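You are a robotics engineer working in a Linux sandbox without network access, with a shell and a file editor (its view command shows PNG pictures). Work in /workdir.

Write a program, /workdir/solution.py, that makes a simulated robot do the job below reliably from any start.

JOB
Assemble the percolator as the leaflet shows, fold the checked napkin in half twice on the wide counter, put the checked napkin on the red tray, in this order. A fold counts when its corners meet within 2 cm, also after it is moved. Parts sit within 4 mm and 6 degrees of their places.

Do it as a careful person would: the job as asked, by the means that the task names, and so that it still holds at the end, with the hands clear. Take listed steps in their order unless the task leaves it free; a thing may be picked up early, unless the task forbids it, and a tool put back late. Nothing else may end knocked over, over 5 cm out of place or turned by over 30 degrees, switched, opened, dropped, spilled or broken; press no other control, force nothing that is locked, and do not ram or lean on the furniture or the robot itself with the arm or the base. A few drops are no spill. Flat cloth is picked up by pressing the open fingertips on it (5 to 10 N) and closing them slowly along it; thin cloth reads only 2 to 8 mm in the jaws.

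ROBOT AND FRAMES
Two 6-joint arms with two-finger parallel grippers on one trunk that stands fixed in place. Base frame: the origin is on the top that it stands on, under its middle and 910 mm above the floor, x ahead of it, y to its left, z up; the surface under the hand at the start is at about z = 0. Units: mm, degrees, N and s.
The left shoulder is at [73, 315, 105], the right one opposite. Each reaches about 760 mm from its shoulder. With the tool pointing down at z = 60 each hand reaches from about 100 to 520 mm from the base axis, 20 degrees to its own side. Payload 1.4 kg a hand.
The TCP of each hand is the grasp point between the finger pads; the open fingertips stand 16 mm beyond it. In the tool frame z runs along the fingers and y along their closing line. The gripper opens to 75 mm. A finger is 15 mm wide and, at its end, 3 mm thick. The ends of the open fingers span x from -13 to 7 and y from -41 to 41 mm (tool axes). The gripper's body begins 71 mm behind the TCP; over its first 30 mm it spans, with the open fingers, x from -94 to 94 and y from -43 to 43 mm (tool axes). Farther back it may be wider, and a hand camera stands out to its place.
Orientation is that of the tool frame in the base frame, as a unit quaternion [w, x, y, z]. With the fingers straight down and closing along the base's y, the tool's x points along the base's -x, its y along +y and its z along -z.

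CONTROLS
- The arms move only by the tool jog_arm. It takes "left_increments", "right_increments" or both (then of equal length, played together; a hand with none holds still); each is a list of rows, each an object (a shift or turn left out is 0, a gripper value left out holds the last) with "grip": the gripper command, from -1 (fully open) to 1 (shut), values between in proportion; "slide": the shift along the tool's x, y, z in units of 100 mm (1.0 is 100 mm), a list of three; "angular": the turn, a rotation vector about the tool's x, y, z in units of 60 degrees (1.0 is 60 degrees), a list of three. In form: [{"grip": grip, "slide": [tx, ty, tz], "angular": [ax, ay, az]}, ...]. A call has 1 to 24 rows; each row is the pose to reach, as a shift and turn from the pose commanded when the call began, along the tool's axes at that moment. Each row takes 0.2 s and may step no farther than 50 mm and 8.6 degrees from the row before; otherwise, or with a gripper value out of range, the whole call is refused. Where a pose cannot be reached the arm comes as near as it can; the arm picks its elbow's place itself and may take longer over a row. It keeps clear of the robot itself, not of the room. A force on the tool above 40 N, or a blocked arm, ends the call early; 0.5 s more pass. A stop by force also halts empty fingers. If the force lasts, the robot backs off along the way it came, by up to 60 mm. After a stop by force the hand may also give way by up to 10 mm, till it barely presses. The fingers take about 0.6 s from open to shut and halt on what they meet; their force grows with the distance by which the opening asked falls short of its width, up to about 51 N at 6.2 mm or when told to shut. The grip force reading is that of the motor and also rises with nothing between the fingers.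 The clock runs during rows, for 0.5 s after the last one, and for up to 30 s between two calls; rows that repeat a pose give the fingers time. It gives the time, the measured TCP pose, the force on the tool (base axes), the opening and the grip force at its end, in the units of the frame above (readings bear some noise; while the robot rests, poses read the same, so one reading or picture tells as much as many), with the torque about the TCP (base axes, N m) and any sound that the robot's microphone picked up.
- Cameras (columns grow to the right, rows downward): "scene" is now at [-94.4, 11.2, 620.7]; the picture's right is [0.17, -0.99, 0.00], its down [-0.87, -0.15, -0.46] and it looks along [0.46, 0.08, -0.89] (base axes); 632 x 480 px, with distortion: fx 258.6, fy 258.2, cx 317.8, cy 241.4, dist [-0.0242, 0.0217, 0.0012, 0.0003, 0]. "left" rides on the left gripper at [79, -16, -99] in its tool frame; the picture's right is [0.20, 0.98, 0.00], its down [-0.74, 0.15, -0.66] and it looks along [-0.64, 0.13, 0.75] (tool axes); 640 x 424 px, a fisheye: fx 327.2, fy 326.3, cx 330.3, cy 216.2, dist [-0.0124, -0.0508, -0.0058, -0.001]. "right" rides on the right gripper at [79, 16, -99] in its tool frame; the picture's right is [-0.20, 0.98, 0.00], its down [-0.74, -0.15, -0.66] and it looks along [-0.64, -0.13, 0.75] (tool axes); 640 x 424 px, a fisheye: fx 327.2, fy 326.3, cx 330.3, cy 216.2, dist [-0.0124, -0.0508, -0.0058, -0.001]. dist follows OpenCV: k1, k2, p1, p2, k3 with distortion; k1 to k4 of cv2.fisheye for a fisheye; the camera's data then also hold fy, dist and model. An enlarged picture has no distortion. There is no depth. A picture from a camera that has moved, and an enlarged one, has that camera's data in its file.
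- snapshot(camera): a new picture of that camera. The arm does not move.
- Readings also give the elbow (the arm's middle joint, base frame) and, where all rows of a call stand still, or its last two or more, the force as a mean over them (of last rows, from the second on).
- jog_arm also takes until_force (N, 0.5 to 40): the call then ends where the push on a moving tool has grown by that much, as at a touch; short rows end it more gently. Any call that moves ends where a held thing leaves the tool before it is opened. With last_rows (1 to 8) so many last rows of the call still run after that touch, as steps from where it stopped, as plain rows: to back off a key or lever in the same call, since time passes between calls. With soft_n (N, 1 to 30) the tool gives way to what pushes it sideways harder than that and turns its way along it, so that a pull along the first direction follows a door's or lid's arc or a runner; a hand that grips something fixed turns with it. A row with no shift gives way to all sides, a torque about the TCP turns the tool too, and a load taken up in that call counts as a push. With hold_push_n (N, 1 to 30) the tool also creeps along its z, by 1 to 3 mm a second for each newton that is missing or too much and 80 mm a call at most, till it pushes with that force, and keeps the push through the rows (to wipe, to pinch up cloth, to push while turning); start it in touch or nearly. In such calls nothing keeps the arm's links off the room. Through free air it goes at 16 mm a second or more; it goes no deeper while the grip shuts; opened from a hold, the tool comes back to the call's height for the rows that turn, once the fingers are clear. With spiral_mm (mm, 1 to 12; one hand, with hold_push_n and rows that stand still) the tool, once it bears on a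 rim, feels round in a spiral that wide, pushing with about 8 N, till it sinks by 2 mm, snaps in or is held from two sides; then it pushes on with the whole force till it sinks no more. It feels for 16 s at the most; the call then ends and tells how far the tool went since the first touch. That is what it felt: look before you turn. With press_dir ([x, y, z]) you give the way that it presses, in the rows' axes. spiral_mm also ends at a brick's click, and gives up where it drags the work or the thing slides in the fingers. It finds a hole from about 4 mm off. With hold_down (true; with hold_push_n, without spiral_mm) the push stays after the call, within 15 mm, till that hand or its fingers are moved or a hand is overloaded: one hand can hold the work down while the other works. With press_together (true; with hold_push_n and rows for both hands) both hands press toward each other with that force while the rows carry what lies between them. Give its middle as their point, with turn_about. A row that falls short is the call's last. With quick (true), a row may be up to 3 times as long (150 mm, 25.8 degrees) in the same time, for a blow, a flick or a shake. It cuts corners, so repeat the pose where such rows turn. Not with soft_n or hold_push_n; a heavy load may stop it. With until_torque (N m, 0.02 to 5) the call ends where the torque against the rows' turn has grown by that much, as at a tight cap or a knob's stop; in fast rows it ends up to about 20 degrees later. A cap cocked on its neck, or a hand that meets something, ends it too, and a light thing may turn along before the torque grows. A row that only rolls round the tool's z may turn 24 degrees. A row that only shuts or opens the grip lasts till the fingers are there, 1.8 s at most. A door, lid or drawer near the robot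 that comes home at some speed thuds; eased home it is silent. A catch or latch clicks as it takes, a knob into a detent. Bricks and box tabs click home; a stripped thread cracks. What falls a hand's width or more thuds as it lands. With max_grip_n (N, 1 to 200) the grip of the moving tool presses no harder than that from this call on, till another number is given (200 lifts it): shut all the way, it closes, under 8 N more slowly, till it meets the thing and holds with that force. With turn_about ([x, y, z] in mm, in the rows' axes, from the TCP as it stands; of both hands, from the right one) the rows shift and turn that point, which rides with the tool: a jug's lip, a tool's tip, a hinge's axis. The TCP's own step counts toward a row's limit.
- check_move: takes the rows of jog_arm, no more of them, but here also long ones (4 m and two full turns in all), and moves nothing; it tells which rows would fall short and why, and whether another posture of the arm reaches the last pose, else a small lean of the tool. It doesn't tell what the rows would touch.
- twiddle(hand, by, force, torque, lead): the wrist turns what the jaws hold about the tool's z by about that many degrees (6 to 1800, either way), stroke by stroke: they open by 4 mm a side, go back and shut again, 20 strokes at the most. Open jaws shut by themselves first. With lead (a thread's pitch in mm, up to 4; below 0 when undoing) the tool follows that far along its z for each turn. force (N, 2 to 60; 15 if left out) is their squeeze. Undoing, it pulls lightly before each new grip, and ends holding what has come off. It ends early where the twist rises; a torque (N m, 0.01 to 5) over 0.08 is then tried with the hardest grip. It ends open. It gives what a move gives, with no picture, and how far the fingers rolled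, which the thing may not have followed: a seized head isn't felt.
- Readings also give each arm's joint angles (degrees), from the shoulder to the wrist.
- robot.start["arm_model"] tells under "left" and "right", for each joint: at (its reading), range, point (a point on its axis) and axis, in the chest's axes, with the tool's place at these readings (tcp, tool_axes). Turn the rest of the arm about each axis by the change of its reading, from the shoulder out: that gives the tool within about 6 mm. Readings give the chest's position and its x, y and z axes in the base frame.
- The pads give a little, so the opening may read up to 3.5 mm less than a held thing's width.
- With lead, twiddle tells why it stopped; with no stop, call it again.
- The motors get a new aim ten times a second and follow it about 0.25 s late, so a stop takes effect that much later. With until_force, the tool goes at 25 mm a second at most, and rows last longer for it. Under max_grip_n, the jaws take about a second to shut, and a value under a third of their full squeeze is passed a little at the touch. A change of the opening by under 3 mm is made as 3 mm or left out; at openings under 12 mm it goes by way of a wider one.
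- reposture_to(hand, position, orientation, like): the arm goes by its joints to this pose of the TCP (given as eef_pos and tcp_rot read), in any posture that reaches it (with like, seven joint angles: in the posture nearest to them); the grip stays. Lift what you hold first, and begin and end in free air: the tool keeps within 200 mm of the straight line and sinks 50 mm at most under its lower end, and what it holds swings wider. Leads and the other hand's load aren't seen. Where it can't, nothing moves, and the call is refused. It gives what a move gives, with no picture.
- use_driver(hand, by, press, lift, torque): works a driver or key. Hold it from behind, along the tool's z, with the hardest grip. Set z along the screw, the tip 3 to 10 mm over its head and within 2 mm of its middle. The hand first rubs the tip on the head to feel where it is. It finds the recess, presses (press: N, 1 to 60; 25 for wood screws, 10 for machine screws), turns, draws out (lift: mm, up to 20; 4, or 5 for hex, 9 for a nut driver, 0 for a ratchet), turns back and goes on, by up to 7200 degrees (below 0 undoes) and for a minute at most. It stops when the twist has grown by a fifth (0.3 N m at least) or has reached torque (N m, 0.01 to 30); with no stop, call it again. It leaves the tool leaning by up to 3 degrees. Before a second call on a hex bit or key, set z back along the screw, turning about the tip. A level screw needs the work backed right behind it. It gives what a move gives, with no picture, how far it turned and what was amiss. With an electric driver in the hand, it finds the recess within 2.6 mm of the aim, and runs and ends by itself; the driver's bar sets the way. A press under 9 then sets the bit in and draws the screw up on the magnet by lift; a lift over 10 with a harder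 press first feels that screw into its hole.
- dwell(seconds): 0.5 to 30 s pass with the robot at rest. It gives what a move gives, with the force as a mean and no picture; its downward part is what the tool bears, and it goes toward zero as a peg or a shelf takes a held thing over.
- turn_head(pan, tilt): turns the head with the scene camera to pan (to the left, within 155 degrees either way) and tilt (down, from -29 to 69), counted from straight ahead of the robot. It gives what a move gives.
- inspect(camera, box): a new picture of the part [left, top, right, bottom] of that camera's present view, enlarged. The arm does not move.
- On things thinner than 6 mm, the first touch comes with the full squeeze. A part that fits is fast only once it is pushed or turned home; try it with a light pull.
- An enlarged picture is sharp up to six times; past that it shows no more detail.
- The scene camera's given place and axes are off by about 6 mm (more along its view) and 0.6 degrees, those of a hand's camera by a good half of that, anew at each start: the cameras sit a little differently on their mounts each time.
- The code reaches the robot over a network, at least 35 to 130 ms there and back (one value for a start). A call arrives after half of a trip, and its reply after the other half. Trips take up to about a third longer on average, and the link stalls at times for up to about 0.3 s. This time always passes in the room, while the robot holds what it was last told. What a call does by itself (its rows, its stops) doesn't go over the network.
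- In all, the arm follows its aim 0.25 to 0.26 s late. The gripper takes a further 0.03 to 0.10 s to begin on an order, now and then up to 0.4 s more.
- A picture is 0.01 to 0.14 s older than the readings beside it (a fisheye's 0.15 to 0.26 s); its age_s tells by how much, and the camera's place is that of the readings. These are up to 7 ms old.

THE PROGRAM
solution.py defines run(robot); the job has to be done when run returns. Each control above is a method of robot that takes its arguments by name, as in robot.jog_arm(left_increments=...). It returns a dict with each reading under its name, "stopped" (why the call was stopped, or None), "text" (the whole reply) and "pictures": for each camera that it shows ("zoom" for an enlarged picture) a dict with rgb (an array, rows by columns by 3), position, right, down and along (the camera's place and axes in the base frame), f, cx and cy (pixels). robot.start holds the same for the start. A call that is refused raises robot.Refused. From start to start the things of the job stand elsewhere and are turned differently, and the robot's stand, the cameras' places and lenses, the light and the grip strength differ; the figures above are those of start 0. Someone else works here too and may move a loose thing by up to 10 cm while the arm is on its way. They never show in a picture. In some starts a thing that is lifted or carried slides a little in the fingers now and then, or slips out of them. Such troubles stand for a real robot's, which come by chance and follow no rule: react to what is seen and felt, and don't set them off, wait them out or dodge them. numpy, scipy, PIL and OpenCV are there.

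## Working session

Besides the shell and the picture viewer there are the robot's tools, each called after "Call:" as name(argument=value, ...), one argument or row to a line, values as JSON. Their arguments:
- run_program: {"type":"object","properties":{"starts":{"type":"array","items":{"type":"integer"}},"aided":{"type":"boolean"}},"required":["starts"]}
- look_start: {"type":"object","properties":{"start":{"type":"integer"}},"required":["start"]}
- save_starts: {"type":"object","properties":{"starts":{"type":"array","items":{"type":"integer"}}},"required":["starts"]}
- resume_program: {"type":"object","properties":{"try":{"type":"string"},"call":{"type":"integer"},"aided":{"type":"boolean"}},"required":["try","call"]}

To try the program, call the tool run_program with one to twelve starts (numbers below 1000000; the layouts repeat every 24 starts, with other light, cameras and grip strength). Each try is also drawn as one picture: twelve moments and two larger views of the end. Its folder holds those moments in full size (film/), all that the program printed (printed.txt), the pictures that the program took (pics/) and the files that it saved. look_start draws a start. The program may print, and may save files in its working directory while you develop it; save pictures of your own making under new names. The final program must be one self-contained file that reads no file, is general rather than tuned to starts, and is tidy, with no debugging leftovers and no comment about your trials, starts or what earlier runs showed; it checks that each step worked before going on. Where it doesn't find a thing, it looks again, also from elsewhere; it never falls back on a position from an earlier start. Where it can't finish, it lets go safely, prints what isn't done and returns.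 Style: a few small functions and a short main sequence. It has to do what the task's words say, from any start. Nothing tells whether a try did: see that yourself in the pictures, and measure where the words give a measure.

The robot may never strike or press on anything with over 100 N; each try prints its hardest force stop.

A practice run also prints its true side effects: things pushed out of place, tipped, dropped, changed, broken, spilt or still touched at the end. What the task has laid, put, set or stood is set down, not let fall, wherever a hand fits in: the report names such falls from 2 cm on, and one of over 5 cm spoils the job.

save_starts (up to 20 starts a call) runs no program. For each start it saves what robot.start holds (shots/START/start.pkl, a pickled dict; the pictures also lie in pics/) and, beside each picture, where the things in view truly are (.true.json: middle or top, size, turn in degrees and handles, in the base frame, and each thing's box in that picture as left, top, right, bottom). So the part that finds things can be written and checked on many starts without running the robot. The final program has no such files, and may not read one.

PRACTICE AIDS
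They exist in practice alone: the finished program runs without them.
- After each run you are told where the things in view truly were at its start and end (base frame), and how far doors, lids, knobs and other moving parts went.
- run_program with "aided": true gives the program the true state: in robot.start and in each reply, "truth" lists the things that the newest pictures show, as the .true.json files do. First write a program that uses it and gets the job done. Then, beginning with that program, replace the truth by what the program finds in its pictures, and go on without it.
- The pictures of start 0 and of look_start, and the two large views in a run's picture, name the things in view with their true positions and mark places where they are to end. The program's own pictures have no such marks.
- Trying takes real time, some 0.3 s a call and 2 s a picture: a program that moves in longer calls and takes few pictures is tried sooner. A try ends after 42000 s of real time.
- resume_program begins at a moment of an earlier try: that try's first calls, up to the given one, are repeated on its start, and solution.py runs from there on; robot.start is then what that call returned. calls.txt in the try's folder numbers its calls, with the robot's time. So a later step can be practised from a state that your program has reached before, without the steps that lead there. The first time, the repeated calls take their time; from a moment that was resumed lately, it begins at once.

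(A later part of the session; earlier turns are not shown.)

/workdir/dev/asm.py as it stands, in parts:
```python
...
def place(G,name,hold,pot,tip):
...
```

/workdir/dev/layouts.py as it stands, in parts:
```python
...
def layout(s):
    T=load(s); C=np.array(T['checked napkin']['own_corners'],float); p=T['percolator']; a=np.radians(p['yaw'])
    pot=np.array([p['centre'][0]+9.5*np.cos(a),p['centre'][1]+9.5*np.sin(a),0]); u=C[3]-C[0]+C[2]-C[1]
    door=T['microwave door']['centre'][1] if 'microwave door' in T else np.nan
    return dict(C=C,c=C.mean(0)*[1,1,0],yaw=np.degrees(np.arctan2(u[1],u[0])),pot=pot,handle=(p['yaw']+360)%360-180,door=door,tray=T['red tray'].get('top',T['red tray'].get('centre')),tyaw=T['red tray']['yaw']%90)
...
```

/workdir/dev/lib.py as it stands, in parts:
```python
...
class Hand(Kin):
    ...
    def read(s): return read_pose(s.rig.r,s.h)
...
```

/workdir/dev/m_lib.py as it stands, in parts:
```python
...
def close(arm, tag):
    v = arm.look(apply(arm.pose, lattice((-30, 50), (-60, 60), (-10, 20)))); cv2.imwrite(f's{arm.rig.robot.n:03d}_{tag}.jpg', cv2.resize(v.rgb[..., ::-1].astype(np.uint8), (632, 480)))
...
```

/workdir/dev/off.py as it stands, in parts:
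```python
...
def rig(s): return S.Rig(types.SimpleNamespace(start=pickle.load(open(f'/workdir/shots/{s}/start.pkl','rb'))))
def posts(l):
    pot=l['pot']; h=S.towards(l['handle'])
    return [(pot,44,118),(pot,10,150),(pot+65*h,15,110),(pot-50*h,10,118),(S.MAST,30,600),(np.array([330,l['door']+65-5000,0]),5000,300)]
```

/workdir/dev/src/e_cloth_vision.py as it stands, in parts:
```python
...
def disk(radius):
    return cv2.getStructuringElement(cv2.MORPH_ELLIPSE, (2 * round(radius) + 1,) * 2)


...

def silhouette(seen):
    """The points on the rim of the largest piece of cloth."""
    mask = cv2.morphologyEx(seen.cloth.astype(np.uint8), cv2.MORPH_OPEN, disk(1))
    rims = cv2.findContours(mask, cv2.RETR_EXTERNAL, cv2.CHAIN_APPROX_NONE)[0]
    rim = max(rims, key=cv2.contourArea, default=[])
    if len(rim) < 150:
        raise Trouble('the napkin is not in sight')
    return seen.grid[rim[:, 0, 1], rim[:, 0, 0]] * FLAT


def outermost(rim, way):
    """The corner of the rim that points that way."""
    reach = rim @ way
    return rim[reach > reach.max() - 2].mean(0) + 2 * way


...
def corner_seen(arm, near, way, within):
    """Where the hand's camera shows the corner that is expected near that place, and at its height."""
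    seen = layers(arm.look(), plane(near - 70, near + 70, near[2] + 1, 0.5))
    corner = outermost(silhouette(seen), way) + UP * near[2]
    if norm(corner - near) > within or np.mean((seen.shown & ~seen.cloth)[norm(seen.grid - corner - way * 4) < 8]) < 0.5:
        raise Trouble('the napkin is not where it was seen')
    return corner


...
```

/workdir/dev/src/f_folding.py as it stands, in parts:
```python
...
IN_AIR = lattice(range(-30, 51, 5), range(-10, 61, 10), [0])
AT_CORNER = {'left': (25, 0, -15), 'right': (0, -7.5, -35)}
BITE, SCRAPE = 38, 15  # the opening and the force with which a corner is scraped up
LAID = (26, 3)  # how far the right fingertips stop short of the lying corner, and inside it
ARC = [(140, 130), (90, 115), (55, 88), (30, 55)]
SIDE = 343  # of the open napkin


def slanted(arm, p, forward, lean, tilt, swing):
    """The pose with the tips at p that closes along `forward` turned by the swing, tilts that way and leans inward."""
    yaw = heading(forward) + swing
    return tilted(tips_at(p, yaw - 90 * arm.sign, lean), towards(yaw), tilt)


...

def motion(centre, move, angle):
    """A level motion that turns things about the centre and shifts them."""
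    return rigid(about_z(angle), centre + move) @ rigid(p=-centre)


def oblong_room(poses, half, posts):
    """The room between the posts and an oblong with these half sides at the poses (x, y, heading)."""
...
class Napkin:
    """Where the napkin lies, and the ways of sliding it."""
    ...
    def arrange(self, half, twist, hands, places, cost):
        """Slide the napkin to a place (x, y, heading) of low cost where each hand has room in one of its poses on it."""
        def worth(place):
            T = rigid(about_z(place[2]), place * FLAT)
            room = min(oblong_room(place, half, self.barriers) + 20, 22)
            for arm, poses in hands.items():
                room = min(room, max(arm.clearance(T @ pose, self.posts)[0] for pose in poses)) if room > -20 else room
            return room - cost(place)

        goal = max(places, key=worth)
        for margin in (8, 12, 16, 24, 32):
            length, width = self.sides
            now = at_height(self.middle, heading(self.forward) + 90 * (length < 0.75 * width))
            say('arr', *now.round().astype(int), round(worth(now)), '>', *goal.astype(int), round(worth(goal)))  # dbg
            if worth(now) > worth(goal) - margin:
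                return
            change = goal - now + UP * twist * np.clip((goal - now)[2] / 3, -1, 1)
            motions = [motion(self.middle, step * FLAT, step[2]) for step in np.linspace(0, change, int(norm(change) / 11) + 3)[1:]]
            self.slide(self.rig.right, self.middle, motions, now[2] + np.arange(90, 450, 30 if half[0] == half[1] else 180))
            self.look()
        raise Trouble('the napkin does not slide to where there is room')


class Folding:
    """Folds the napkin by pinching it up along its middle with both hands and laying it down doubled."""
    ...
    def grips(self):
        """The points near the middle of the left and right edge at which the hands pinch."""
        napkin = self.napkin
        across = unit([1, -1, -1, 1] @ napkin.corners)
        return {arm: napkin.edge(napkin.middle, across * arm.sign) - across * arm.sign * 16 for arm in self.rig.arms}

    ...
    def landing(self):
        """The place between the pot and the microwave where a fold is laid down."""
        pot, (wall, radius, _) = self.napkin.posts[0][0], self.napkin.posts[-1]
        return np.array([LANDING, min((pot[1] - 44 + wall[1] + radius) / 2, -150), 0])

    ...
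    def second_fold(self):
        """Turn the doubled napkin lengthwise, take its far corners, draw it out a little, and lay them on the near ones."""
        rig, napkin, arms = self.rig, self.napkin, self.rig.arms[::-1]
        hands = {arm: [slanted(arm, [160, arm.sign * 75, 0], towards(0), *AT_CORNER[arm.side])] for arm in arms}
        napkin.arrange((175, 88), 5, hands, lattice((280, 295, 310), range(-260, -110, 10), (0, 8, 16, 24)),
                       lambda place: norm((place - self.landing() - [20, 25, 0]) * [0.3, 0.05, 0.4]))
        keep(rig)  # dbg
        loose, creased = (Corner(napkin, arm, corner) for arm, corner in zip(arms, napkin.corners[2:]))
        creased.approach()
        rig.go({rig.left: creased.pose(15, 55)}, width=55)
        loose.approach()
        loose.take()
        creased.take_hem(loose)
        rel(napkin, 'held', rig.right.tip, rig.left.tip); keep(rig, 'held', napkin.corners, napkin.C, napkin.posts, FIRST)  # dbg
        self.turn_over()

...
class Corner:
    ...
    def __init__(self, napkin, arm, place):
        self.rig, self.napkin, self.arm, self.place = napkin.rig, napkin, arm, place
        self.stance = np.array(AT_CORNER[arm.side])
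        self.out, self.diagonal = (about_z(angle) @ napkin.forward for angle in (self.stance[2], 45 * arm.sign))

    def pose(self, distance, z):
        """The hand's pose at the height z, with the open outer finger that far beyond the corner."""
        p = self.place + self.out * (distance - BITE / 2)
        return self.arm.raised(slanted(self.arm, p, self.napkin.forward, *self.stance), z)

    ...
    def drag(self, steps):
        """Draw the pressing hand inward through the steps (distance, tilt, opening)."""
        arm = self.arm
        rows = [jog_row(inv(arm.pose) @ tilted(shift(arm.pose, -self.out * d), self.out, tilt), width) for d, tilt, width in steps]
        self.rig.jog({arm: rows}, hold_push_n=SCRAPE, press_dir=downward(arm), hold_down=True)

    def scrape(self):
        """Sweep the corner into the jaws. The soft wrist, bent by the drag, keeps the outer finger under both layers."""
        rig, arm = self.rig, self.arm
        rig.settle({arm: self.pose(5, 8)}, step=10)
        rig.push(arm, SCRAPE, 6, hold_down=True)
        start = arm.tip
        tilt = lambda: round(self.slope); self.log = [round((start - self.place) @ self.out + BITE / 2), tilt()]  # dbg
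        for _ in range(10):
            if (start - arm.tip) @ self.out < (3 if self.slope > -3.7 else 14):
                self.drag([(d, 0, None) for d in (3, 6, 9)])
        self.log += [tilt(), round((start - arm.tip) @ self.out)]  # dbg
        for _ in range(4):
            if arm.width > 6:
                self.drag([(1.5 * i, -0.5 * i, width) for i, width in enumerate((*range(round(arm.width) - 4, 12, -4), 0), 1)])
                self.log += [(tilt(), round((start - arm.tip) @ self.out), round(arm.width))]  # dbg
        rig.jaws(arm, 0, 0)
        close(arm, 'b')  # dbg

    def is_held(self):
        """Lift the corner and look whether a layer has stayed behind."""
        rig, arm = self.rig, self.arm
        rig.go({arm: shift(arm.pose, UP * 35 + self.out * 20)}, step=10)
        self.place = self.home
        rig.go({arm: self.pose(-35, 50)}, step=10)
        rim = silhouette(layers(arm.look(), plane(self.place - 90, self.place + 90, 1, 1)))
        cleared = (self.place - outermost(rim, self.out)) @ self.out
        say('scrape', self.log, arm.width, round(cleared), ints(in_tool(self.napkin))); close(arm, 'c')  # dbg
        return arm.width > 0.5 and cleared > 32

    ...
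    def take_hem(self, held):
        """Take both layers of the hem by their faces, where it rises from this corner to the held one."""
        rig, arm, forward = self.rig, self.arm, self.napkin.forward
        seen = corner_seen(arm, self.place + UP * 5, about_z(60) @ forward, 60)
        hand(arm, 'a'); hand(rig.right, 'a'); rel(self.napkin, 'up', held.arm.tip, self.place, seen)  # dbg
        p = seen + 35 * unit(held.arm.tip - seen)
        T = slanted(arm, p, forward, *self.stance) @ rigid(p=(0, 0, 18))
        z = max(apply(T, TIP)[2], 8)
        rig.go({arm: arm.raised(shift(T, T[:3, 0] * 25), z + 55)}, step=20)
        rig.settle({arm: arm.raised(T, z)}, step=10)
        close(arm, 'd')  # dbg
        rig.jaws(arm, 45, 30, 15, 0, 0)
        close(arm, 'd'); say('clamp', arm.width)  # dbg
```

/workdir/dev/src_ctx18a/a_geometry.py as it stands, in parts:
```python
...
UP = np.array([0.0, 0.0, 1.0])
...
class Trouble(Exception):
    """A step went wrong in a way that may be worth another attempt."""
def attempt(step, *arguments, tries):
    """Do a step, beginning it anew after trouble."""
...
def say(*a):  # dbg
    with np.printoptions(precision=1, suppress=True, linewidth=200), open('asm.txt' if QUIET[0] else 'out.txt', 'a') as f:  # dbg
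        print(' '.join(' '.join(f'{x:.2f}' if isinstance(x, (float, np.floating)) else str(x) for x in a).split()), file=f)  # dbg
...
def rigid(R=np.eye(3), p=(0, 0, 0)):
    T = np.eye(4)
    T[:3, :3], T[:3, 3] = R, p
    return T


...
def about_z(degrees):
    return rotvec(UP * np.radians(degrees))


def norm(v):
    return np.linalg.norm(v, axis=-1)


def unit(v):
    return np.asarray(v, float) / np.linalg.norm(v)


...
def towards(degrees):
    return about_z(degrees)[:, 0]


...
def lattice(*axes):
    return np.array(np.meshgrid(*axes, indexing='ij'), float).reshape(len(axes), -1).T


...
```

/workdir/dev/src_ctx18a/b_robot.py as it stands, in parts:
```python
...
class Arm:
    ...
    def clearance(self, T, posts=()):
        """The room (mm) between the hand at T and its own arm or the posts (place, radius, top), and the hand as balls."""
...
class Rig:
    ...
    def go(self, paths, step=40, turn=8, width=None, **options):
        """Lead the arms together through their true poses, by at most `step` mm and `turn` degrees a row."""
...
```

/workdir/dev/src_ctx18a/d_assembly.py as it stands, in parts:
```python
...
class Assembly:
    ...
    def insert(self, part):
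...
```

View /workdir/pics/m.png

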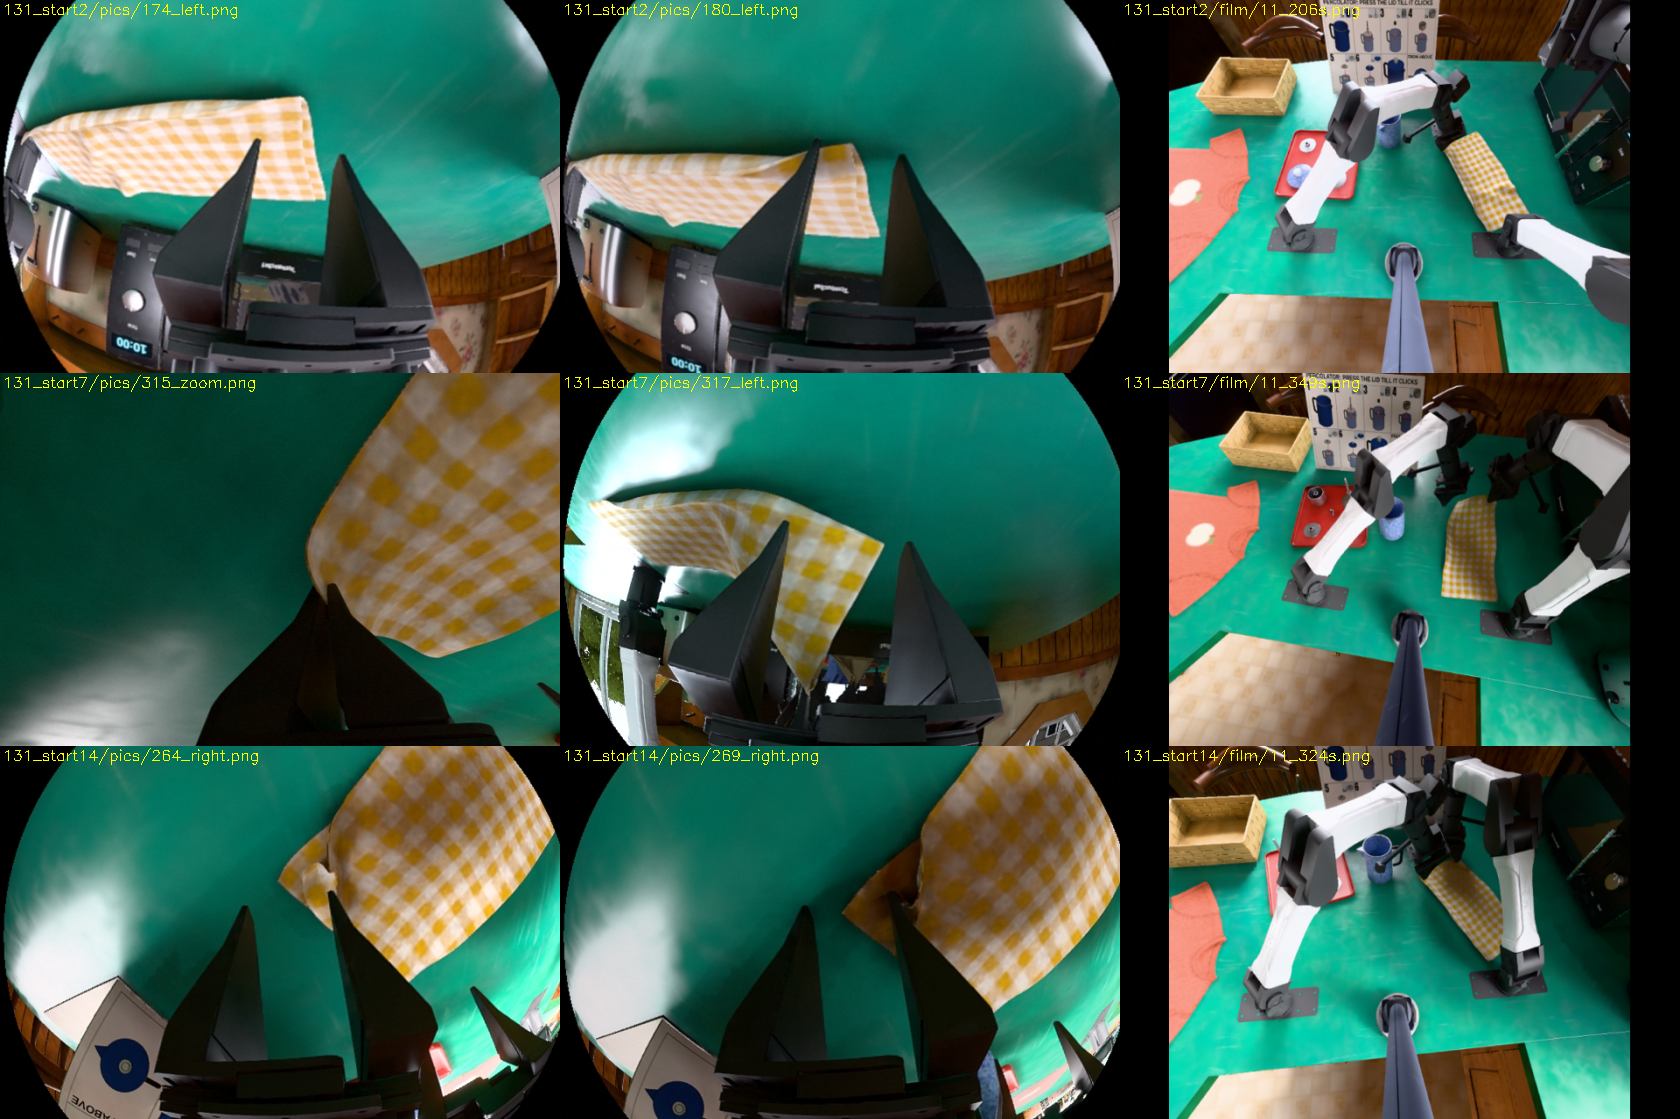

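```bash
cd /workdir
python3 - <<'E'
p='dev/src/e_cloth_vision.py'; s=open(p).read()
s=s.replace('''def silhouette(seen):
    """The points on the rim of the largest piece of cloth."""
    mask = cv2.morphologyEx(seen.cloth.astype(np.uint8), cv2.MORPH_OPEN, disk(1))
    rims = cv2.findContours(mask, cv2.RETR_EXTERNAL, cv2.CHAIN_APPROX_NONE)[0]
    rim = max(rims, key=cv2.contourArea, default=[])
    if len(rim) < 150:
        raise Trouble('the napkin is not in sight')
''','''def silhouette(seen, share=1.0):
    """The points on the rim of the largest piece of cloth, and of those that have at least that share of its area."""
    mask = cv2.morphologyEx(seen.cloth.astype(np.uint8), cv2.MORPH_OPEN, disk(1))
    rims = cv2.findContours(mask, cv2.RETR_EXTERNAL, cv2.CHAIN_APPROX_NONE)[0]
    largest = max(map(cv2.contourArea, rims), default=0)
    if largest < 800:
        raise Trouble('the napkin is not in sight')
    rim = np.vstack([rim for rim in rims if cv2.contourArea(rim) >= share * largest])
''')
s=s.replace("outermost(silhouette(seen), way)","outermost(silhouette(seen, 0.1), way)")
open(p,'w').write(s)
p='dev/src/f_folding.py'; s=open(p).read()
s=s.replace("AT_CORNER = {'left': (25, 0, -15), 'right': (0, -7.5, -35)}","AT_CORNER = {'left': lattice((25, 35), [0], (-15, 0, 15)), 'right': lattice((0, 10), [-13], [-35])}")
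s=s.replace("BITE, SCRAPE = 38, 15","BITE, SCRAPE = 38, 12")
s=s.replace('''def motion(centre''','''def roomiest(arm, poses, posts):
    """The room that the hand has in the best of the poses, earlier ones preferred, and the index of that one."""
    best = (-np.inf, 0)
    for i, T in enumerate(poses):
        if best[0] < AMPLE - i:
            best = max(best, (min(arm.clearance(T, posts)[0], AMPLE) - i, i))
    return best


def motion(centre''')
s=s.replace("SIDE = 343  # of the open napkin","SIDE = 343  # of the open napkin\nAMPLE = 22  # room for a hand")
s=s.replace("self.barriers) + 20, 22)","self.barriers) + 20, AMPLE)")
s=s.replace("max(arm.clearance(T @ pose, self.posts)[0] for pose in poses)) if","roomiest(arm, T @ poses, self.posts)[0]) if")
s=s.replace("now[2] + np.arange(90, 450, 30 if half[0] == half[1] else 180))","now[2] + (np.arange(0, 360, 30) if half[0] == half[1] else np.array([90, 270, 290])))")
s=s.replace("across = unit([1, -1, -1, 1] @ napkin.corners)","across = np.cross(UP, napkin.forward)")
s=s.replace("towards(0), *AT_CORNER[arm.side])] for arm in arms}","towards(0), *stance) for stance in AT_CORNER[arm.side]] for arm in arms}")
s=s.replace('''        self.stance = np.array(AT_CORNER[arm.side])
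''','''        stances = AT_CORNER[arm.side]
        self.stance = stances[roomiest(arm, [slanted(arm, place, napkin.forward, *stance) for stance in stances], napkin.posts)[1]]
        if arm.sign > 0: say('stance', self.stance)  # dbg
''')
s=s.replace('''        for _ in range(10):
            if (start - arm.tip) @ self.out < (3 if self.slope > -3.7 else 14):
                self.drag([(d, 0, None) for d in (3, 6, 9)])
        self.log += [tilt(), round((start - arm.tip) @ self.out)]  # dbg
''','''        for _ in range(15):
            if (start - arm.tip) @ self.out < (3 if self.slope > -3.7 else 14) and self.slope < -1.5:
                self.drag([(d, 0, None) for d in ((2, 4) if self.slope > -6 else (3, 6, 9))])
                self.log += [(round(10 * self.slope), round((start - arm.tip) @ self.out))]  # dbg
''')
s=s.replace("say('scrape', self.log,","say('scrape', str(self.log).replace(' ', ''),")
s=s.replace("self.pose(5, 8)","self.pose(6, 8)")
s=s.replace("self.place + 90, 1, 1)))","self.place + 90, 1, 1)), 0.05)")
s=s.replace('''        creased.take_hem(loose)
''','''        attempt(creased.take_hem, loose, tries=3)
''')
s=s.replace('''        close(arm, 'd'); say('clamp', arm.width)  # dbg
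''','''        close(arm, 'd'); say('clamp', arm.width)  # dbg
        if arm.width < 0.5:
            rig.go({arm: self.pose(15, 55)}, width=55)
            raise Trouble('the fingers miss the hem')
''')
open(p,'w').write(s)
E
python3 dev/build.py dev/m_k26.py; cat > /tmp/t2.py <<'E'
import sys,time; sys.path.insert(0,'/workdir/dev')
from off import *
from multiprocessing import Pool
def P(l):
    f=l['door']+20; return posts(l)[:4]+[(S.MAST,30,600),(np.array([330,f-5000,0]),5000,300),(np.array([295,f-20,0]),70,300)]
def one(s):
    t=time.time(); l=layout(s); R=rig(s); ps=P(l); N=S.Napkin(R); N.posts=ps; F=S.Folding(N)
    hands = {arm: [S.slanted(arm, [160, arm.sign * 75, 0], S.towards(0), *stance) for stance in S.AT_CORNER[arm.side]] for arm in R.arms}
    def rooms(place):
        T=S.rigid(S.about_z(place[2]),place*S.FLAT); return [S.roomiest(a,T@p,ps) for a,p in hands.items()]
    def worth(place):
        r=min(S.oblong_room(place,(175,88),N.barriers)+20,22); c=S.norm((place-F.landing()-[20,25,0])*[.3,.05,.4])
        return -99 if r<0 else min(r,*[x[0] for x in rooms(place)])-c
    g=max(S.lattice((280, 295, 310), range(-260, -110, 10), (0, 8, 16, 24)),key=worth)
    return f"{s} pot{l['pot'][:2].astype(int)} land {F.landing()[1]:.0f} > {g.astype(int)} {[(round(a),b) for a,b in rooms(g)]} {time.time()-t:.0f}s"
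print('\n'.join(Pool(2).map(one,range(24))))
E
python3 /tmp/t2.py | tr -s ' '
```

```text
1649 lines
0 pot[355 108] land -179 > [ 295 -150 0] [(22, 0), (22, 0)] 2s
1 pot[280 49] land -234 > [ 295 -180 0] [(21, 1), (22, 0)] 2s
2 pot[422 61] land -228 > [ 295 -250 0] [(17, 5), (22, 0)] 3s
3 pot[434 112] land -177 > [ 295 -190 0] [(20, 2), (22, 0)] 3s
4 pot[401 134] land -191 > [ 295 -150 0] [(22, 0), (22, 0)] 2s
5 pot[376 96] land -185 > [ 295 -150 0] [(22, 0), (22, 0)] 3s
6 pot[404 118] land -174 > [ 295 -150 0] [(22, 0), (22, 0)] 2s
7 pot[316 104] land -181 > [ 295 -150 0] [(22, 0), (22, 0)] 2s
8 pot[323 38] land -239 > [ 295 -150 0] [(22, 0), (22, 0)] 3s
9 pot[402 113] land -177 > [ 295 -180 0] [(21, 1), (22, 0)] 2s
10 pot[364 202] land -150 > [ 295 -130 0] [(22, 0), (22, 0)] 2s
11 pot[413 77] land -195 > [ 295 -190 0] [(17, 3), (22, 0)] 3s
12 pot[429 47] land -260 > [ 280 -240 16] [(20, 2), (22, 0)] 3s
13 pot[328 91] land -188 > [ 295 -150 0] [(22, 0), (22, 0)] 2s
14 pot[437 21] land -273 > [ 295 -260 16] [(15, 2), (21, 1)] 3s
15 pot[421 76] land -195 > [ 280 -230 8] [(20, 2), (22, 0)] 3s
16 pot[409 33] land -267 > [ 295 -260 24] [(17, 2), (21, 1)] 3s
17 pot[344 128] land -169 > [ 295 -140 0] [(22, 0), (22, 0)] 2s
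18 pot[448 67] land -225 > [ 295 -230 8] [(20, 2), (21, 1)] 3s
19 pot[378 105] land -181 > [ 295 -190 0] [(20, 2), (22, 0)] 2s
20 pot[380 114] land -176 > [ 295 -150 0] [(22, 0), (22, 0)] 2s
21 pot[334 58] land -254 > [ 295 -180 0] [(21, 1), (22, 0)] 2s
22 pot[393 100] land -183 > [ 295 -150 0] [(22, 0), (22, 0)] 2s
23 pot[340 80] land -193 > [ 295 -150 0] [(22, 0), (22, 0)] 2s
```

Call:
run_program(
  starts=[1,2,7,14,16,113],
  aided=true,
)

```text
start 1: the program ran to its end; ended at 312 s after 246 calls; force stops 0; side effects: none; picture: runs/132_start1/film.png
truly, at the start (base frame, mm): percolator middle [271.0, 50.0, 58.0], turned -2.0 degrees; pump stem middle [380.0, 369.0, 56.0], turned 3.0 degrees; coil spring middle [319.0, 310.0, 12.0], turned 3.0 degrees; coffee strainer middle [254.0, 368.0, 22.0], turned 3.0 degrees; spreader disc middle [261.0, 237.0, 10.0], turned 3.0 degrees; percolator lid middle [385.0, 251.0, 24.0], turned 3.0 degrees; checked napkin middle [390.0, -229.0, 0.0], its own corners [[187.0, -82.0, 1.0], [245.0, -421.0, 1.0], [583.0, -370.0, 1.0], [525.0, -31.0, 1.0]], 100% lying open; wide counter top [400.0, 20.0, 0.0], turned -90.0 degrees; red tray top [324.0, 306.0, 4.0], turned 3.0 degrees; red tray middle [324.0, 306.0, 6.0], turned 3.0 degrees; microwave door middle [481.0, -543.0, 144.0], turned to 0.0 degrees (shut 0.0, open 100.0); microwave time dial middle [236.0, -518.0, 149.0], turned to 0.0 degrees (shut 0.0, open 330.0); microwave stop button middle [258.0, -527.0, 47.0], slid to -0.0 (shut 0.0, open 2.0); microwave start button middle [214.0, -527.0, 47.0], slid to -0.0 (shut 0.0, open 2.0); percolator leaflet middle [699.0, 154.0, 133.0], turned -96.0 degrees; splint basket middle [630.0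, 630.0, 43.0], turned -180.0 degrees
truly, at the end (base frame, mm): percolator middle [271.0, 50.0, 58.0], turned -2.0 degrees; pump stem middle [380.0, 369.0, 56.0], turned 3.0 degrees; coil spring middle [319.0, 310.0, 12.0], turned 3.0 degrees; coffee strainer middle [254.0, 368.0, 22.0], turned 3.0 degrees; spreader disc middle [261.0, 237.0, 10.0], turned 3.0 degrees; percolator lid middle [385.0, 251.0, 24.0], turned 3.0 degrees; checked napkin middle [348.0, -232.0, 7.0], its own corners [[279.0, -311.0, 17.0], [295.0, -300.0, 1.0], [285.0, -301.0, 2.0], [269.0, -323.0, 11.0]], 29% lying open; red tray top [324.0, 306.0, 4.0], turned 3.0 degrees; microwave time dial middle [236.0, -518.0, 149.0], turned to 0.0 degrees (shut 0.0, open 330.0); microwave door middle [481.0, -543.0, 144.0], turned to 0.0 degrees (shut 0.0, open 100.0); red tray middle [324.0, 306.0, 6.0], turned 3.0 degrees; microwave stop button middle [258.0, -527.0, 47.0], slid to -0.0 (shut 0.0, open 2.0); microwave start button middle [214.0, -527.0, 47.0], slid to -0.0 (shut 0.0, open 2.0)
truly, parts that move: microwave door turns from 0 (shut) to 100 (open) degrees: 0 at the start, 0 to 0 on the way, 0 at the end; microwave time dial turns from 0 (shut) to 330 (open) degrees: 0 at the start, 0 to 0 on the way, 0 at the end; microwave stop button slides from 0 (shut) to 2 (open) mm: -0 at the start, -0 to -0 on the way, -0 at the end; microwave start button slides from 0 (shut) to 2 (open) mm: -0 at the start, -0 to -0 on the way, -0 at the end; microwave turntable turns from 0 (shut) to 90 (open) degrees: 0 at the start, 0 to 0 on the way, 0 at the end; toaster cancel button slides from 0 (shut) to 2 (open) mm: -0 at the start, -0 to -0 on the way, -0 at the end; toaster browning dial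 turns from 0 (shut) to 250 (open) degrees: 100 at the start, 100 to 100 on the way, 100 at the end; toaster lever slides from 0 (shut) to 76 (open) mm: -0 at the start, -0 to -0 on the way, -0 at the end

start 2: the program ran to its end; ended at 203 s after 155 calls; force stops 0; side effects: gingham napkin is still touched; picture: runs/132_start2/film.png
truly, at the start (base frame, mm): percolator middle [431.0, 58.0, 58.0], turned 157.0 degrees; pump stem middle [255.0, 235.0, 56.0], turned 179.0 degrees; coil spring middle [320.0, 289.0, 12.0], turned 179.0 degrees; coffee strainer middle [381.0, 226.0, 22.0], turned 179.0 degrees; spreader disc middle [383.0, 358.0, 10.0], turned 179.0 degrees; percolator lid middle [259.0, 353.0, 24.0], turned 179.0 degrees; checked napkin middle [412.0, -269.0, 0.0], its own corners [[240.0, -87.0, 1.0], [234.0, -430.0, 1.0], [575.0, -442.0, 1.0], [582.0, -100.0, 1.0]], 100% lying open; wide counter top [400.0, 20.0, 0.0], turned -90.0 degrees; red tray top [316.0, 294.0, 4.0], turned 179.0 degrees; red tray middle [316.0, 294.0, 6.0], turned 179.0 degrees; microwave door middle [481.0, -543.0, 144.0], turned to 0.0 degrees (shut 0.0, open 100.0); microwave time dial middle [236.0, -518.0, 149.0], turned to 0.0 degrees (shut 0.0, open 330.0); microwave stop button middle [258.0, -527.0, 47.0], slid to -0.0 (shut 0.0, open 2.0); microwave start button middle [214.0, -527.0, 47.0], slid to -0.0 (shut 0.0, open 2.0); percolator leaflet middle [741.0, 104.0, 133.0], turned -89.0 degrees; splint basket middle [630.0, 630.0, 43.0], turned -180.0 degrees
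truly, at the end (base frame, mm): percolator middle [352.0, 99.0, 58.0], turned 157.0 degrees; pump stem middle [255.0, 235.0, 56.0], turned 179.0 degrees; coil spring middle [320.0, 289.0, 12.0], turned 179.0 degrees; coffee strainer middle [381.0, 226.0, 22.0], turned 179.0 degrees; spreader disc middle [383.0, 358.0, 10.0], turned 179.0 degrees; percolator lid middle [259.0, 353.0, 24.0], turned 179.0 degrees; checked napkin middle [313.0, -194.0, 17.0], its own corners [[414.0, -223.0, 110.0], [147.0, -245.0, 1.0], [139.0, -243.0, 2.0], [410.0, -234.0, 102.0]], 42% lying open; wide counter top [400.0, 20.0, 0.0], turned -90.0 degrees; red tray top [316.0, 294.0, 4.0], turned 179.0 degrees; microwave door middle [481.0, -543.0, 144.0], turned to 0.0 degrees (shut 0.0, open 100.0); microwave time dial middle [236.0, -518.0, 149.0], turned to 0.0 degrees (shut 0.0, open 330.0); microwave stop button middle [258.0, -527.0, 47.0], slid to -0.0 (shut 0.0, open 2.0); percolator leaflet middle [741.0, 104.0, 133.0], turned -89.0 degrees; microwave start button middle [214.0, -527.0, 47.0], slid to -0.0 (shut 0.0, open 2.0); red tray middle [316.0, 294.0, 6.0], turned 179.0 degrees
truly, parts that move: microwave door turns from 0 (shut) to 100 (open) degrees: 0 at the start, 0 to 0 on the way, 0 at the end; microwave time dial turns from 0 (shut) to 330 (open) degrees: 0 at the start, 0 to 0 on the way, 0 at the end; microwave stop button slides from 0 (shut) to 2 (open) mm: -0 at the start, -0 to -0 on the way, -0 at the end; microwave start button slides from 0 (shut) to 2 (open) mm: -0 at the start, -0 to -0 on the way, -0 at the end; microwave turntable turns from 0 (shut) to 90 (open) degrees: 0 at the start, 0 to 0 on the way, 0 at the end; toaster cancel button slides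 from 0 (shut) to 2 (open) mm: -0 at the start, -0 to -0 on the way, -0 at the end; toaster browning dial turns from 0 (shut) to 250 (open) degrees: 100 at the start, 100 to 100 on the way, 100 at the end
Trying again: the fingers miss the hem
Trying again: the fingers miss the hem

start 7: the program ran to its end; ended at 306 s after 251 calls; force stops 0; side effects: none; picture: runs/132_start7/film.png
truly, at the start (base frame, mm): percolator middle [326.0, 106.0, 58.0], turned -173.0 degrees; pump stem middle [414.0, 278.0, 56.0], turned -81.0 degrees; coil spring middle [348.0, 333.0, 12.0], turned -81.0 degrees; coffee strainer middle [400.0, 404.0, 22.0], turned -81.0 degrees; spreader disc middle [270.0, 384.0, 10.0], turned -81.0 degrees; percolator lid middle [297.0, 262.0, 24.0], turned -81.0 degrees; checked napkin middle [375.0, -177.0, 0.0], its own corners [[173.0, -30.0, 1.0], [229.0, -368.0, 1.0], [568.0, -318.0, 1.0], [511.0, 20.0, 1.0]], 100% lying open; wide counter top [400.0, 70.0, 0.0], turned -90.0 degrees; red tray top [345.0, 328.0, 4.0], turned -81.0 degrees; red tray middle [345.0, 328.0, 6.0], turned -81.0 degrees; microwave door middle [481.0, -493.0, 144.0], turned to 0.0 degrees (shut 0.0, open 100.0); microwave time dial middle [236.0, -468.0, 149.0], turned to 0.0 degrees (shut 0.0, open 330.0); microwave stop button middle [258.0, -477.0, 47.0], slid to -0.0 (shut 0.0, open 2.0); percolator leaflet middle [659.0, 262.0, 133.0], turned -88.0 degrees; microwave start button middle [214.0, -477.0, 47.0], slid to -0.0 (shut 0.0, open 2.0); microwave turntable middle [472.0, -663.0, 49.0], turned to 0.0 degrees (shut 0.0, open 90.0)
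truly, at the end (base frame, mm): percolator middle [326.0, 106.0, 58.0], turned -173.0 degrees; pump stem middle [414.0, 278.0, 56.0], turned -81.0 degrees; coil spring middle [348.0, 333.0, 12.0], turned -81.0 degrees; coffee strainer middle [400.0, 404.0, 22.0], turned -81.0 degrees; spreader disc middle [270.0, 384.0, 10.0], turned -81.0 degrees; percolator lid middle [297.0, 262.0, 24.0], turned -81.0 degrees; checked napkin middle [304.0, -175.0, 2.0], its own corners [[466.0, -243.0, 1.0], [142.0, -248.0, 1.0], [131.0, -248.0, 2.0], [435.0, -270.0, 8.0]], 54% lying open; wide counter top [400.0, 70.0, 0.0], turned -90.0 degrees; red tray top [345.0, 328.0, 4.0], turned -81.0 degrees; microwave door middle [481.0, -493.0, 144.0], turned to -0.0 degrees (shut 0.0, open 100.0); microwave stop button middle [258.0, -477.0, 47.0], slid to -0.0 (shut 0.0, open 2.0); microwave time dial middle [236.0, -468.0, 149.0], turned to 0.0 degrees (shut 0.0, open 330.0); microwave start button middle [214.0, -477.0, 47.0], slid to -0.0 (shut 0.0, open 2.0); percolator leaflet middle [659.0, 262.0, 133.0], turned -88.0 degrees; red tray middle [345.0, 328.0, 6.0], turned -81.0 degrees
truly, parts that move: microwave door turns from 0 (shut) to 100 (open) degrees: 0 at the start, 0 to 0 on the way, -0 at the end; microwave time dial turns from 0 (shut) to 330 (open) degrees: 0 at the start, 0 to 0 on the way, 0 at the end; microwave stop button slides from 0 (shut) to 2 (open) mm: -0 at the start, -0 to -0 on the way, -0 at the end; microwave start button slides from 0 (shut) to 2 (open) mm: -0 at the start, -0 to -0 on the way, -0 at the end; microwave turntable turns from 0 (shut) to 90 (open) degrees: 0 at the start, 0 to 0 on the way, 0 at the end; toaster cancel button slides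 from 0 (shut) to 2 (open) mm: -0 at the start, -0 to -0 on the way, -0 at the end; toaster browning dial turns from 0 (shut) to 250 (open) degrees: 100 at the start, 100 to 100 on the way, 100 at the end

start 14: the program ran to its end; ended at 342 s after 268 calls; force stops 0; side effects: none; picture: runs/132_start14/film.png
truly, at the start (base frame, mm): percolator middle [438.0, 12.0, 58.0], turned 94.0 degrees; pump stem middle [498.0, 330.0, 56.0], turned 14.0 degrees; coil spring middle [449.0, 260.0, 12.0], turned 14.0 degrees; coffee strainer middle [374.0, 305.0, 22.0], turned 14.0 degrees; spreader disc middle [406.0, 177.0, 10.0], turned 14.0 degrees; percolator lid middle [524.0, 215.0, 24.0], turned 14.0 degrees; checked napkin middle [421.0, -301.0, 0.0], its own corners [[258.0, -111.0, 1.0], [235.0, -453.0, 1.0], [575.0, -483.0, 1.0], [599.0, -141.0, 1.0]], 100% lying open; wide counter top [400.0, -30.0, 0.0], turned -90.0 degrees; red tray top [454.0, 257.0, 4.0], turned 14.0 degrees; red tray middle [454.0, 257.0, 6.0], turned 14.0 degrees; microwave door middle [481.0, -593.0, 144.0], turned to 0.0 degrees (shut 0.0, open 100.0); microwave time dial middle [236.0, -568.0, 149.0], turned to 0.0 degrees (shut 0.0, open 330.0); microwave stop button middle [258.0, -577.0, 47.0], slid to -0.0 (shut 0.0, open 2.0); microwave start button middle [214.0, -577.0, 47.0], slid to -0.0 (shut 0.0, open 2.0); splint basket middle [630.0, 580.0, 43.0], turned -180.0 degrees; percolator leaflet middle [737.0, -13.0, 133.0], turned -90.0 degrees
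truly, at the end (base frame, mm): percolator middle [438.0, 12.0, 58.0], turned 94.0 degrees; pump stem middle [498.0, 330.0, 56.0], turned 14.0 degrees; coil spring middle [449.0, 260.0, 12.0], turned 14.0 degrees; coffee strainer middle [374.0, 305.0, 22.0], turned 14.0 degrees; spreader disc middle [406.0, 177.0, 10.0], turned 14.0 degrees; percolator lid middle [524.0, 215.0, 24.0], turned 14.0 degrees; checked napkin middle [233.0, -261.0, 6.0], its own corners [[250.0, -353.0, 33.0], [191.0, -356.0, 1.0], [189.0, -356.0, 2.0], [224.0, -329.0, 30.0]], 26% lying open; wide counter top [400.0, -30.0, 0.0], turned -90.0 degrees; red tray top [454.0, 257.0, 4.0], turned 14.0 degrees; microwave time dial middle [236.0, -568.0, 149.0], turned to 0.0 degrees (shut 0.0, open 330.0); microwave door middle [481.0, -593.0, 144.0], turned to 0.0 degrees (shut 0.0, open 100.0); red tray middle [454.0, 257.0, 6.0], turned 14.0 degrees; microwave stop button middle [258.0, -577.0, 47.0], slid to -0.0 (shut 0.0, open 2.0)
truly, parts that move: microwave door turns from 0 (shut) to 100 (open) degrees: 0 at the start, 0 to 0 on the way, 0 at the end; microwave time dial turns from 0 (shut) to 330 (open) degrees: 0 at the start, 0 to 0 on the way, 0 at the end; microwave stop button slides from 0 (shut) to 2 (open) mm: -0 at the start, -0 to -0 on the way, -0 at the end; microwave start button slides from 0 (shut) to 2 (open) mm: -0 at the start, -0 to -0 on the way, -0 at the end; microwave turntable turns from 0 (shut) to 90 (open) degrees: 0 at the start, 0 to 0 on the way, 0 at the end; toaster lever slides from 0 (shut) to 76 (open) mm: -0 at the start, -0 to -0 on the way, -0 at the end; toaster browning dial turns from 0 (shut) to 250 (open) degrees: 100 at the start, 100 to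 100 on the way, 100 at the end; toaster cancel button slides from 0 (shut) to 2 (open) mm: -0 at the start, -0 to -0 on the way, -0 at the end
Trying again: the fingers miss the hem

start 16: the program ran to its end; ended at 313 s after 242 calls; force stops 0; side effects: none; picture: runs/132_start16/film.png
truly, at the start (base frame, mm): percolator middle [419.0, 35.0, 58.0], turned -173.0 degrees; pump stem middle [414.0, 209.0, 56.0], turned -82.0 degrees; coil spring middle [350.0, 265.0, 12.0], turned -82.0 degrees; coffee strainer middle [403.0, 335.0, 22.0], turned -82.0 degrees; spreader disc middle [272.0, 317.0, 10.0], turned -82.0 degrees; percolator lid middle [296.0, 195.0, 24.0], turned -82.0 degrees; checked napkin middle [323.0, -234.0, 0.0], its own corners [[143.0, -59.0, 1.0], [152.0, -402.0, 1.0], [494.0, -401.0, 1.0], [485.0, -58.0, 1.0]], 100% lying open; wide counter top [350.0, -30.0, 0.0], turned -90.0 degrees; red tray top [346.0, 261.0, 4.0], turned -82.0 degrees; red tray middle [346.0, 261.0, 6.0], turned -82.0 degrees; microwave door middle [431.0, -593.0, 144.0], turned to 0.0 degrees (shut 0.0, open 100.0); percolator leaflet middle [646.0, 113.0, 133.0], turned -83.0 degrees; microwave time dial middle [186.0, -568.0, 149.0], turned to 0.0 degrees (shut 0.0, open 330.0); microwave stop button middle [208.0, -577.0, 47.0], slid to -0.0 (shut 0.0, open 2.0); splint basket middle [580.0, 580.0, 43.0], turned -180.0 degrees; microwave start button middle [164.0, -577.0, 47.0], slid to -0.0 (shut 0.0, open 2.0)
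truly, at the end (base frame, mm): percolator middle [419.0, 35.0, 58.0], turned -173.0 degrees; coffee strainer middle [403.0, 335.0, 22.0], turned -82.0 degrees; spreader disc middle [272.0, 317.0, 10.0], turned -82.0 degrees; percolator lid middle [296.0, 195.0, 24.0], turned -82.0 degrees; checked napkin middle [308.0, -253.0, 2.0], its own corners [[488.0, -251.0, 1.0], [189.0, -394.0, 1.0], [186.0, -392.0, 2.0], [479.0, -256.0, 2.0]], 51% lying open; wide counter top [350.0, -30.0, 0.0], turned -90.0 degrees; percolator leaflet middle [646.0, 113.0, 133.0], turned -83.0 degrees; microwave door middle [431.0, -593.0, 144.0], turned to 0.0 degrees (shut 0.0, open 100.0); back bar stool seat middle [823.0, -218.0, -181.0], turned to 0.0 degrees (shut -90.0, open 90.0); red tray middle [346.0, 261.0, 6.0], turned -82.0 degrees; microwave stop button middle [208.0, -577.0, 47.0], slid to -0.0 (shut 0.0, open 2.0); microwave time dial middle [186.0, -568.0, 149.0], turned to 0.0 degrees (shut 0.0, open 330.0)
truly, parts that move: microwave door turns from 0 (shut) to 100 (open) degrees: 0 at the start, 0 to 0 on the way, 0 at the end; microwave time dial turns from 0 (shut) to 330 (open) degrees: 0 at the start, 0 to 0 on the way, 0 at the end; microwave stop button slides from 0 (shut) to 2 (open) mm: -0 at the start, -0 to -0 on the way, -0 at the end; microwave start button slides from 0 (shut) to 2 (open) mm: -0 at the start, -0 to -0 on the way, -0 at the end; microwave turntable turns from 0 (shut) to 90 (open) degrees: 0 at the start, 0 to 0 on the way, 0 at the end; toaster cancel button slides from 0 (shut) to 2 (open) mm: -0 at the start, -0 to -0 on the way, -0 at the end; back bar stool seat turns from -90 (shut) to 90 (open) degrees: 0 at the start, 0 to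 0 on the way, 0 at the end

start 113: the program ran to its end; ended at 322 s after 265 calls; force stops 0; side effects: none; picture: runs/132_start113/film.png
truly, at the start (base frame, mm): percolator middle [354.0, 130.0, 58.0], turned -171.0 degrees; pump stem middle [406.0, 272.0, 56.0], turned -91.0 degrees; coil spring middle [351.0, 337.0, 12.0], turned -91.0 degrees; coffee strainer middle [414.0, 398.0, 22.0], turned -91.0 degrees; spreader disc middle [282.0, 400.0, 10.0], turned -91.0 degrees; percolator lid middle [288.0, 276.0, 24.0], turned -91.0 degrees; checked napkin middle [415.0, -180.0, 0.0], its own corners [[209.0, -39.0, 1.0], [275.0, -375.0, 1.0], [612.0, -316.0, 1.0], [545.0, 21.0, 1.0]], 100% lying open; wide counter top [400.0, 70.0, 0.0], turned -90.0 degrees; red tray top [347.0, 333.0, 4.0], turned -91.0 degrees; red tray middle [347.0, 333.0, 6.0], turned -91.0 degrees; microwave door middle [481.0, -493.0, 144.0], turned to 0.0 degrees (shut 0.0, open 100.0); microwave time dial middle [236.0, -468.0, 149.0], turned to 0.0 degrees (shut 0.0, open 330.0); microwave stop button middle [258.0, -477.0, 47.0], slid to -0.0 (shut 0.0, open 2.0); microwave start button middle [214.0, -477.0, 47.0], slid to -0.0 (shut 0.0, open 2.0); percolator leaflet middle [708.0, 161.0, 133.0], turned -84.0 degrees; microwave turntable middle [472.0, -663.0, 49.0], turned to 0.0 degrees (shut 0.0, open 90.0)
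truly, at the end (base frame, mm): percolator middle [354.0, 130.0, 58.0], turned -171.0 degrees; pump stem middle [406.0, 272.0, 56.0], turned -91.0 degrees; coil spring middle [351.0, 337.0, 12.0], turned -91.0 degrees; coffee strainer middle [414.0, 398.0, 22.0], turned -91.0 degrees; spreader disc middle [282.0, 400.0, 10.0], turned -91.0 degrees; percolator lid middle [288.0, 276.0, 24.0], turned -91.0 degrees; checked napkin middle [366.0, -169.0, 6.0], its own corners [[295.0, -257.0, 10.0], [300.0, -238.0, 1.0], [291.0, -230.0, 2.0], [306.0, -255.0, 8.0]], 29% lying open; wide counter top [400.0, 70.0, 0.0], turned -90.0 degrees; red tray top [347.0, 333.0, 4.0], turned -91.0 degrees; microwave time dial middle [236.0, -468.0, 149.0], turned to 0.0 degrees (shut 0.0, open 330.0); microwave door middle [481.0, -493.0, 144.0], turned to 0.0 degrees (shut 0.0, open 100.0); microwave stop button middle [258.0, -477.0, 47.0], slid to -0.0 (shut 0.0, open 2.0); microwave start button middle [214.0, -477.0, 47.0], slid to -0.0 (shut 0.0, open 2.0); red tray middle [347.0, 333.0, 6.0], turned -91.0 degrees; glass dish middle [425.0, -678.0, 296.0], turned 180.0 degrees
truly, parts that move: microwave door turns from 0 (shut) to 100 (open) degrees: 0 at the start, 0 to 0 on the way, 0 at the end; microwave time dial turns from 0 (shut) to 330 (open) degrees: 0 at the start, 0 to 0 on the way, 0 at the end; microwave stop button slides from 0 (shut) to 2 (open) mm: -0 at the start, -0 to -0 on the way, -0 at the end; microwave start button slides from 0 (shut) to 2 (open) mm: -0 at the start, -0 to -0 on the way, -0 at the end; microwave turntable turns from 0 (shut) to 90 (open) degrees: 0 at the start, 0 to 0 on the way, 0 at the end; toaster cancel button slides from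 0 (shut) to 2 (open) mm: -0 at the start, -0 to -0 on the way, -0 at the end; toaster browning dial turns from 0 (shut) to 250 (open) degrees: 100 at the start, 100 to 100 on the way, 100 at the end
```

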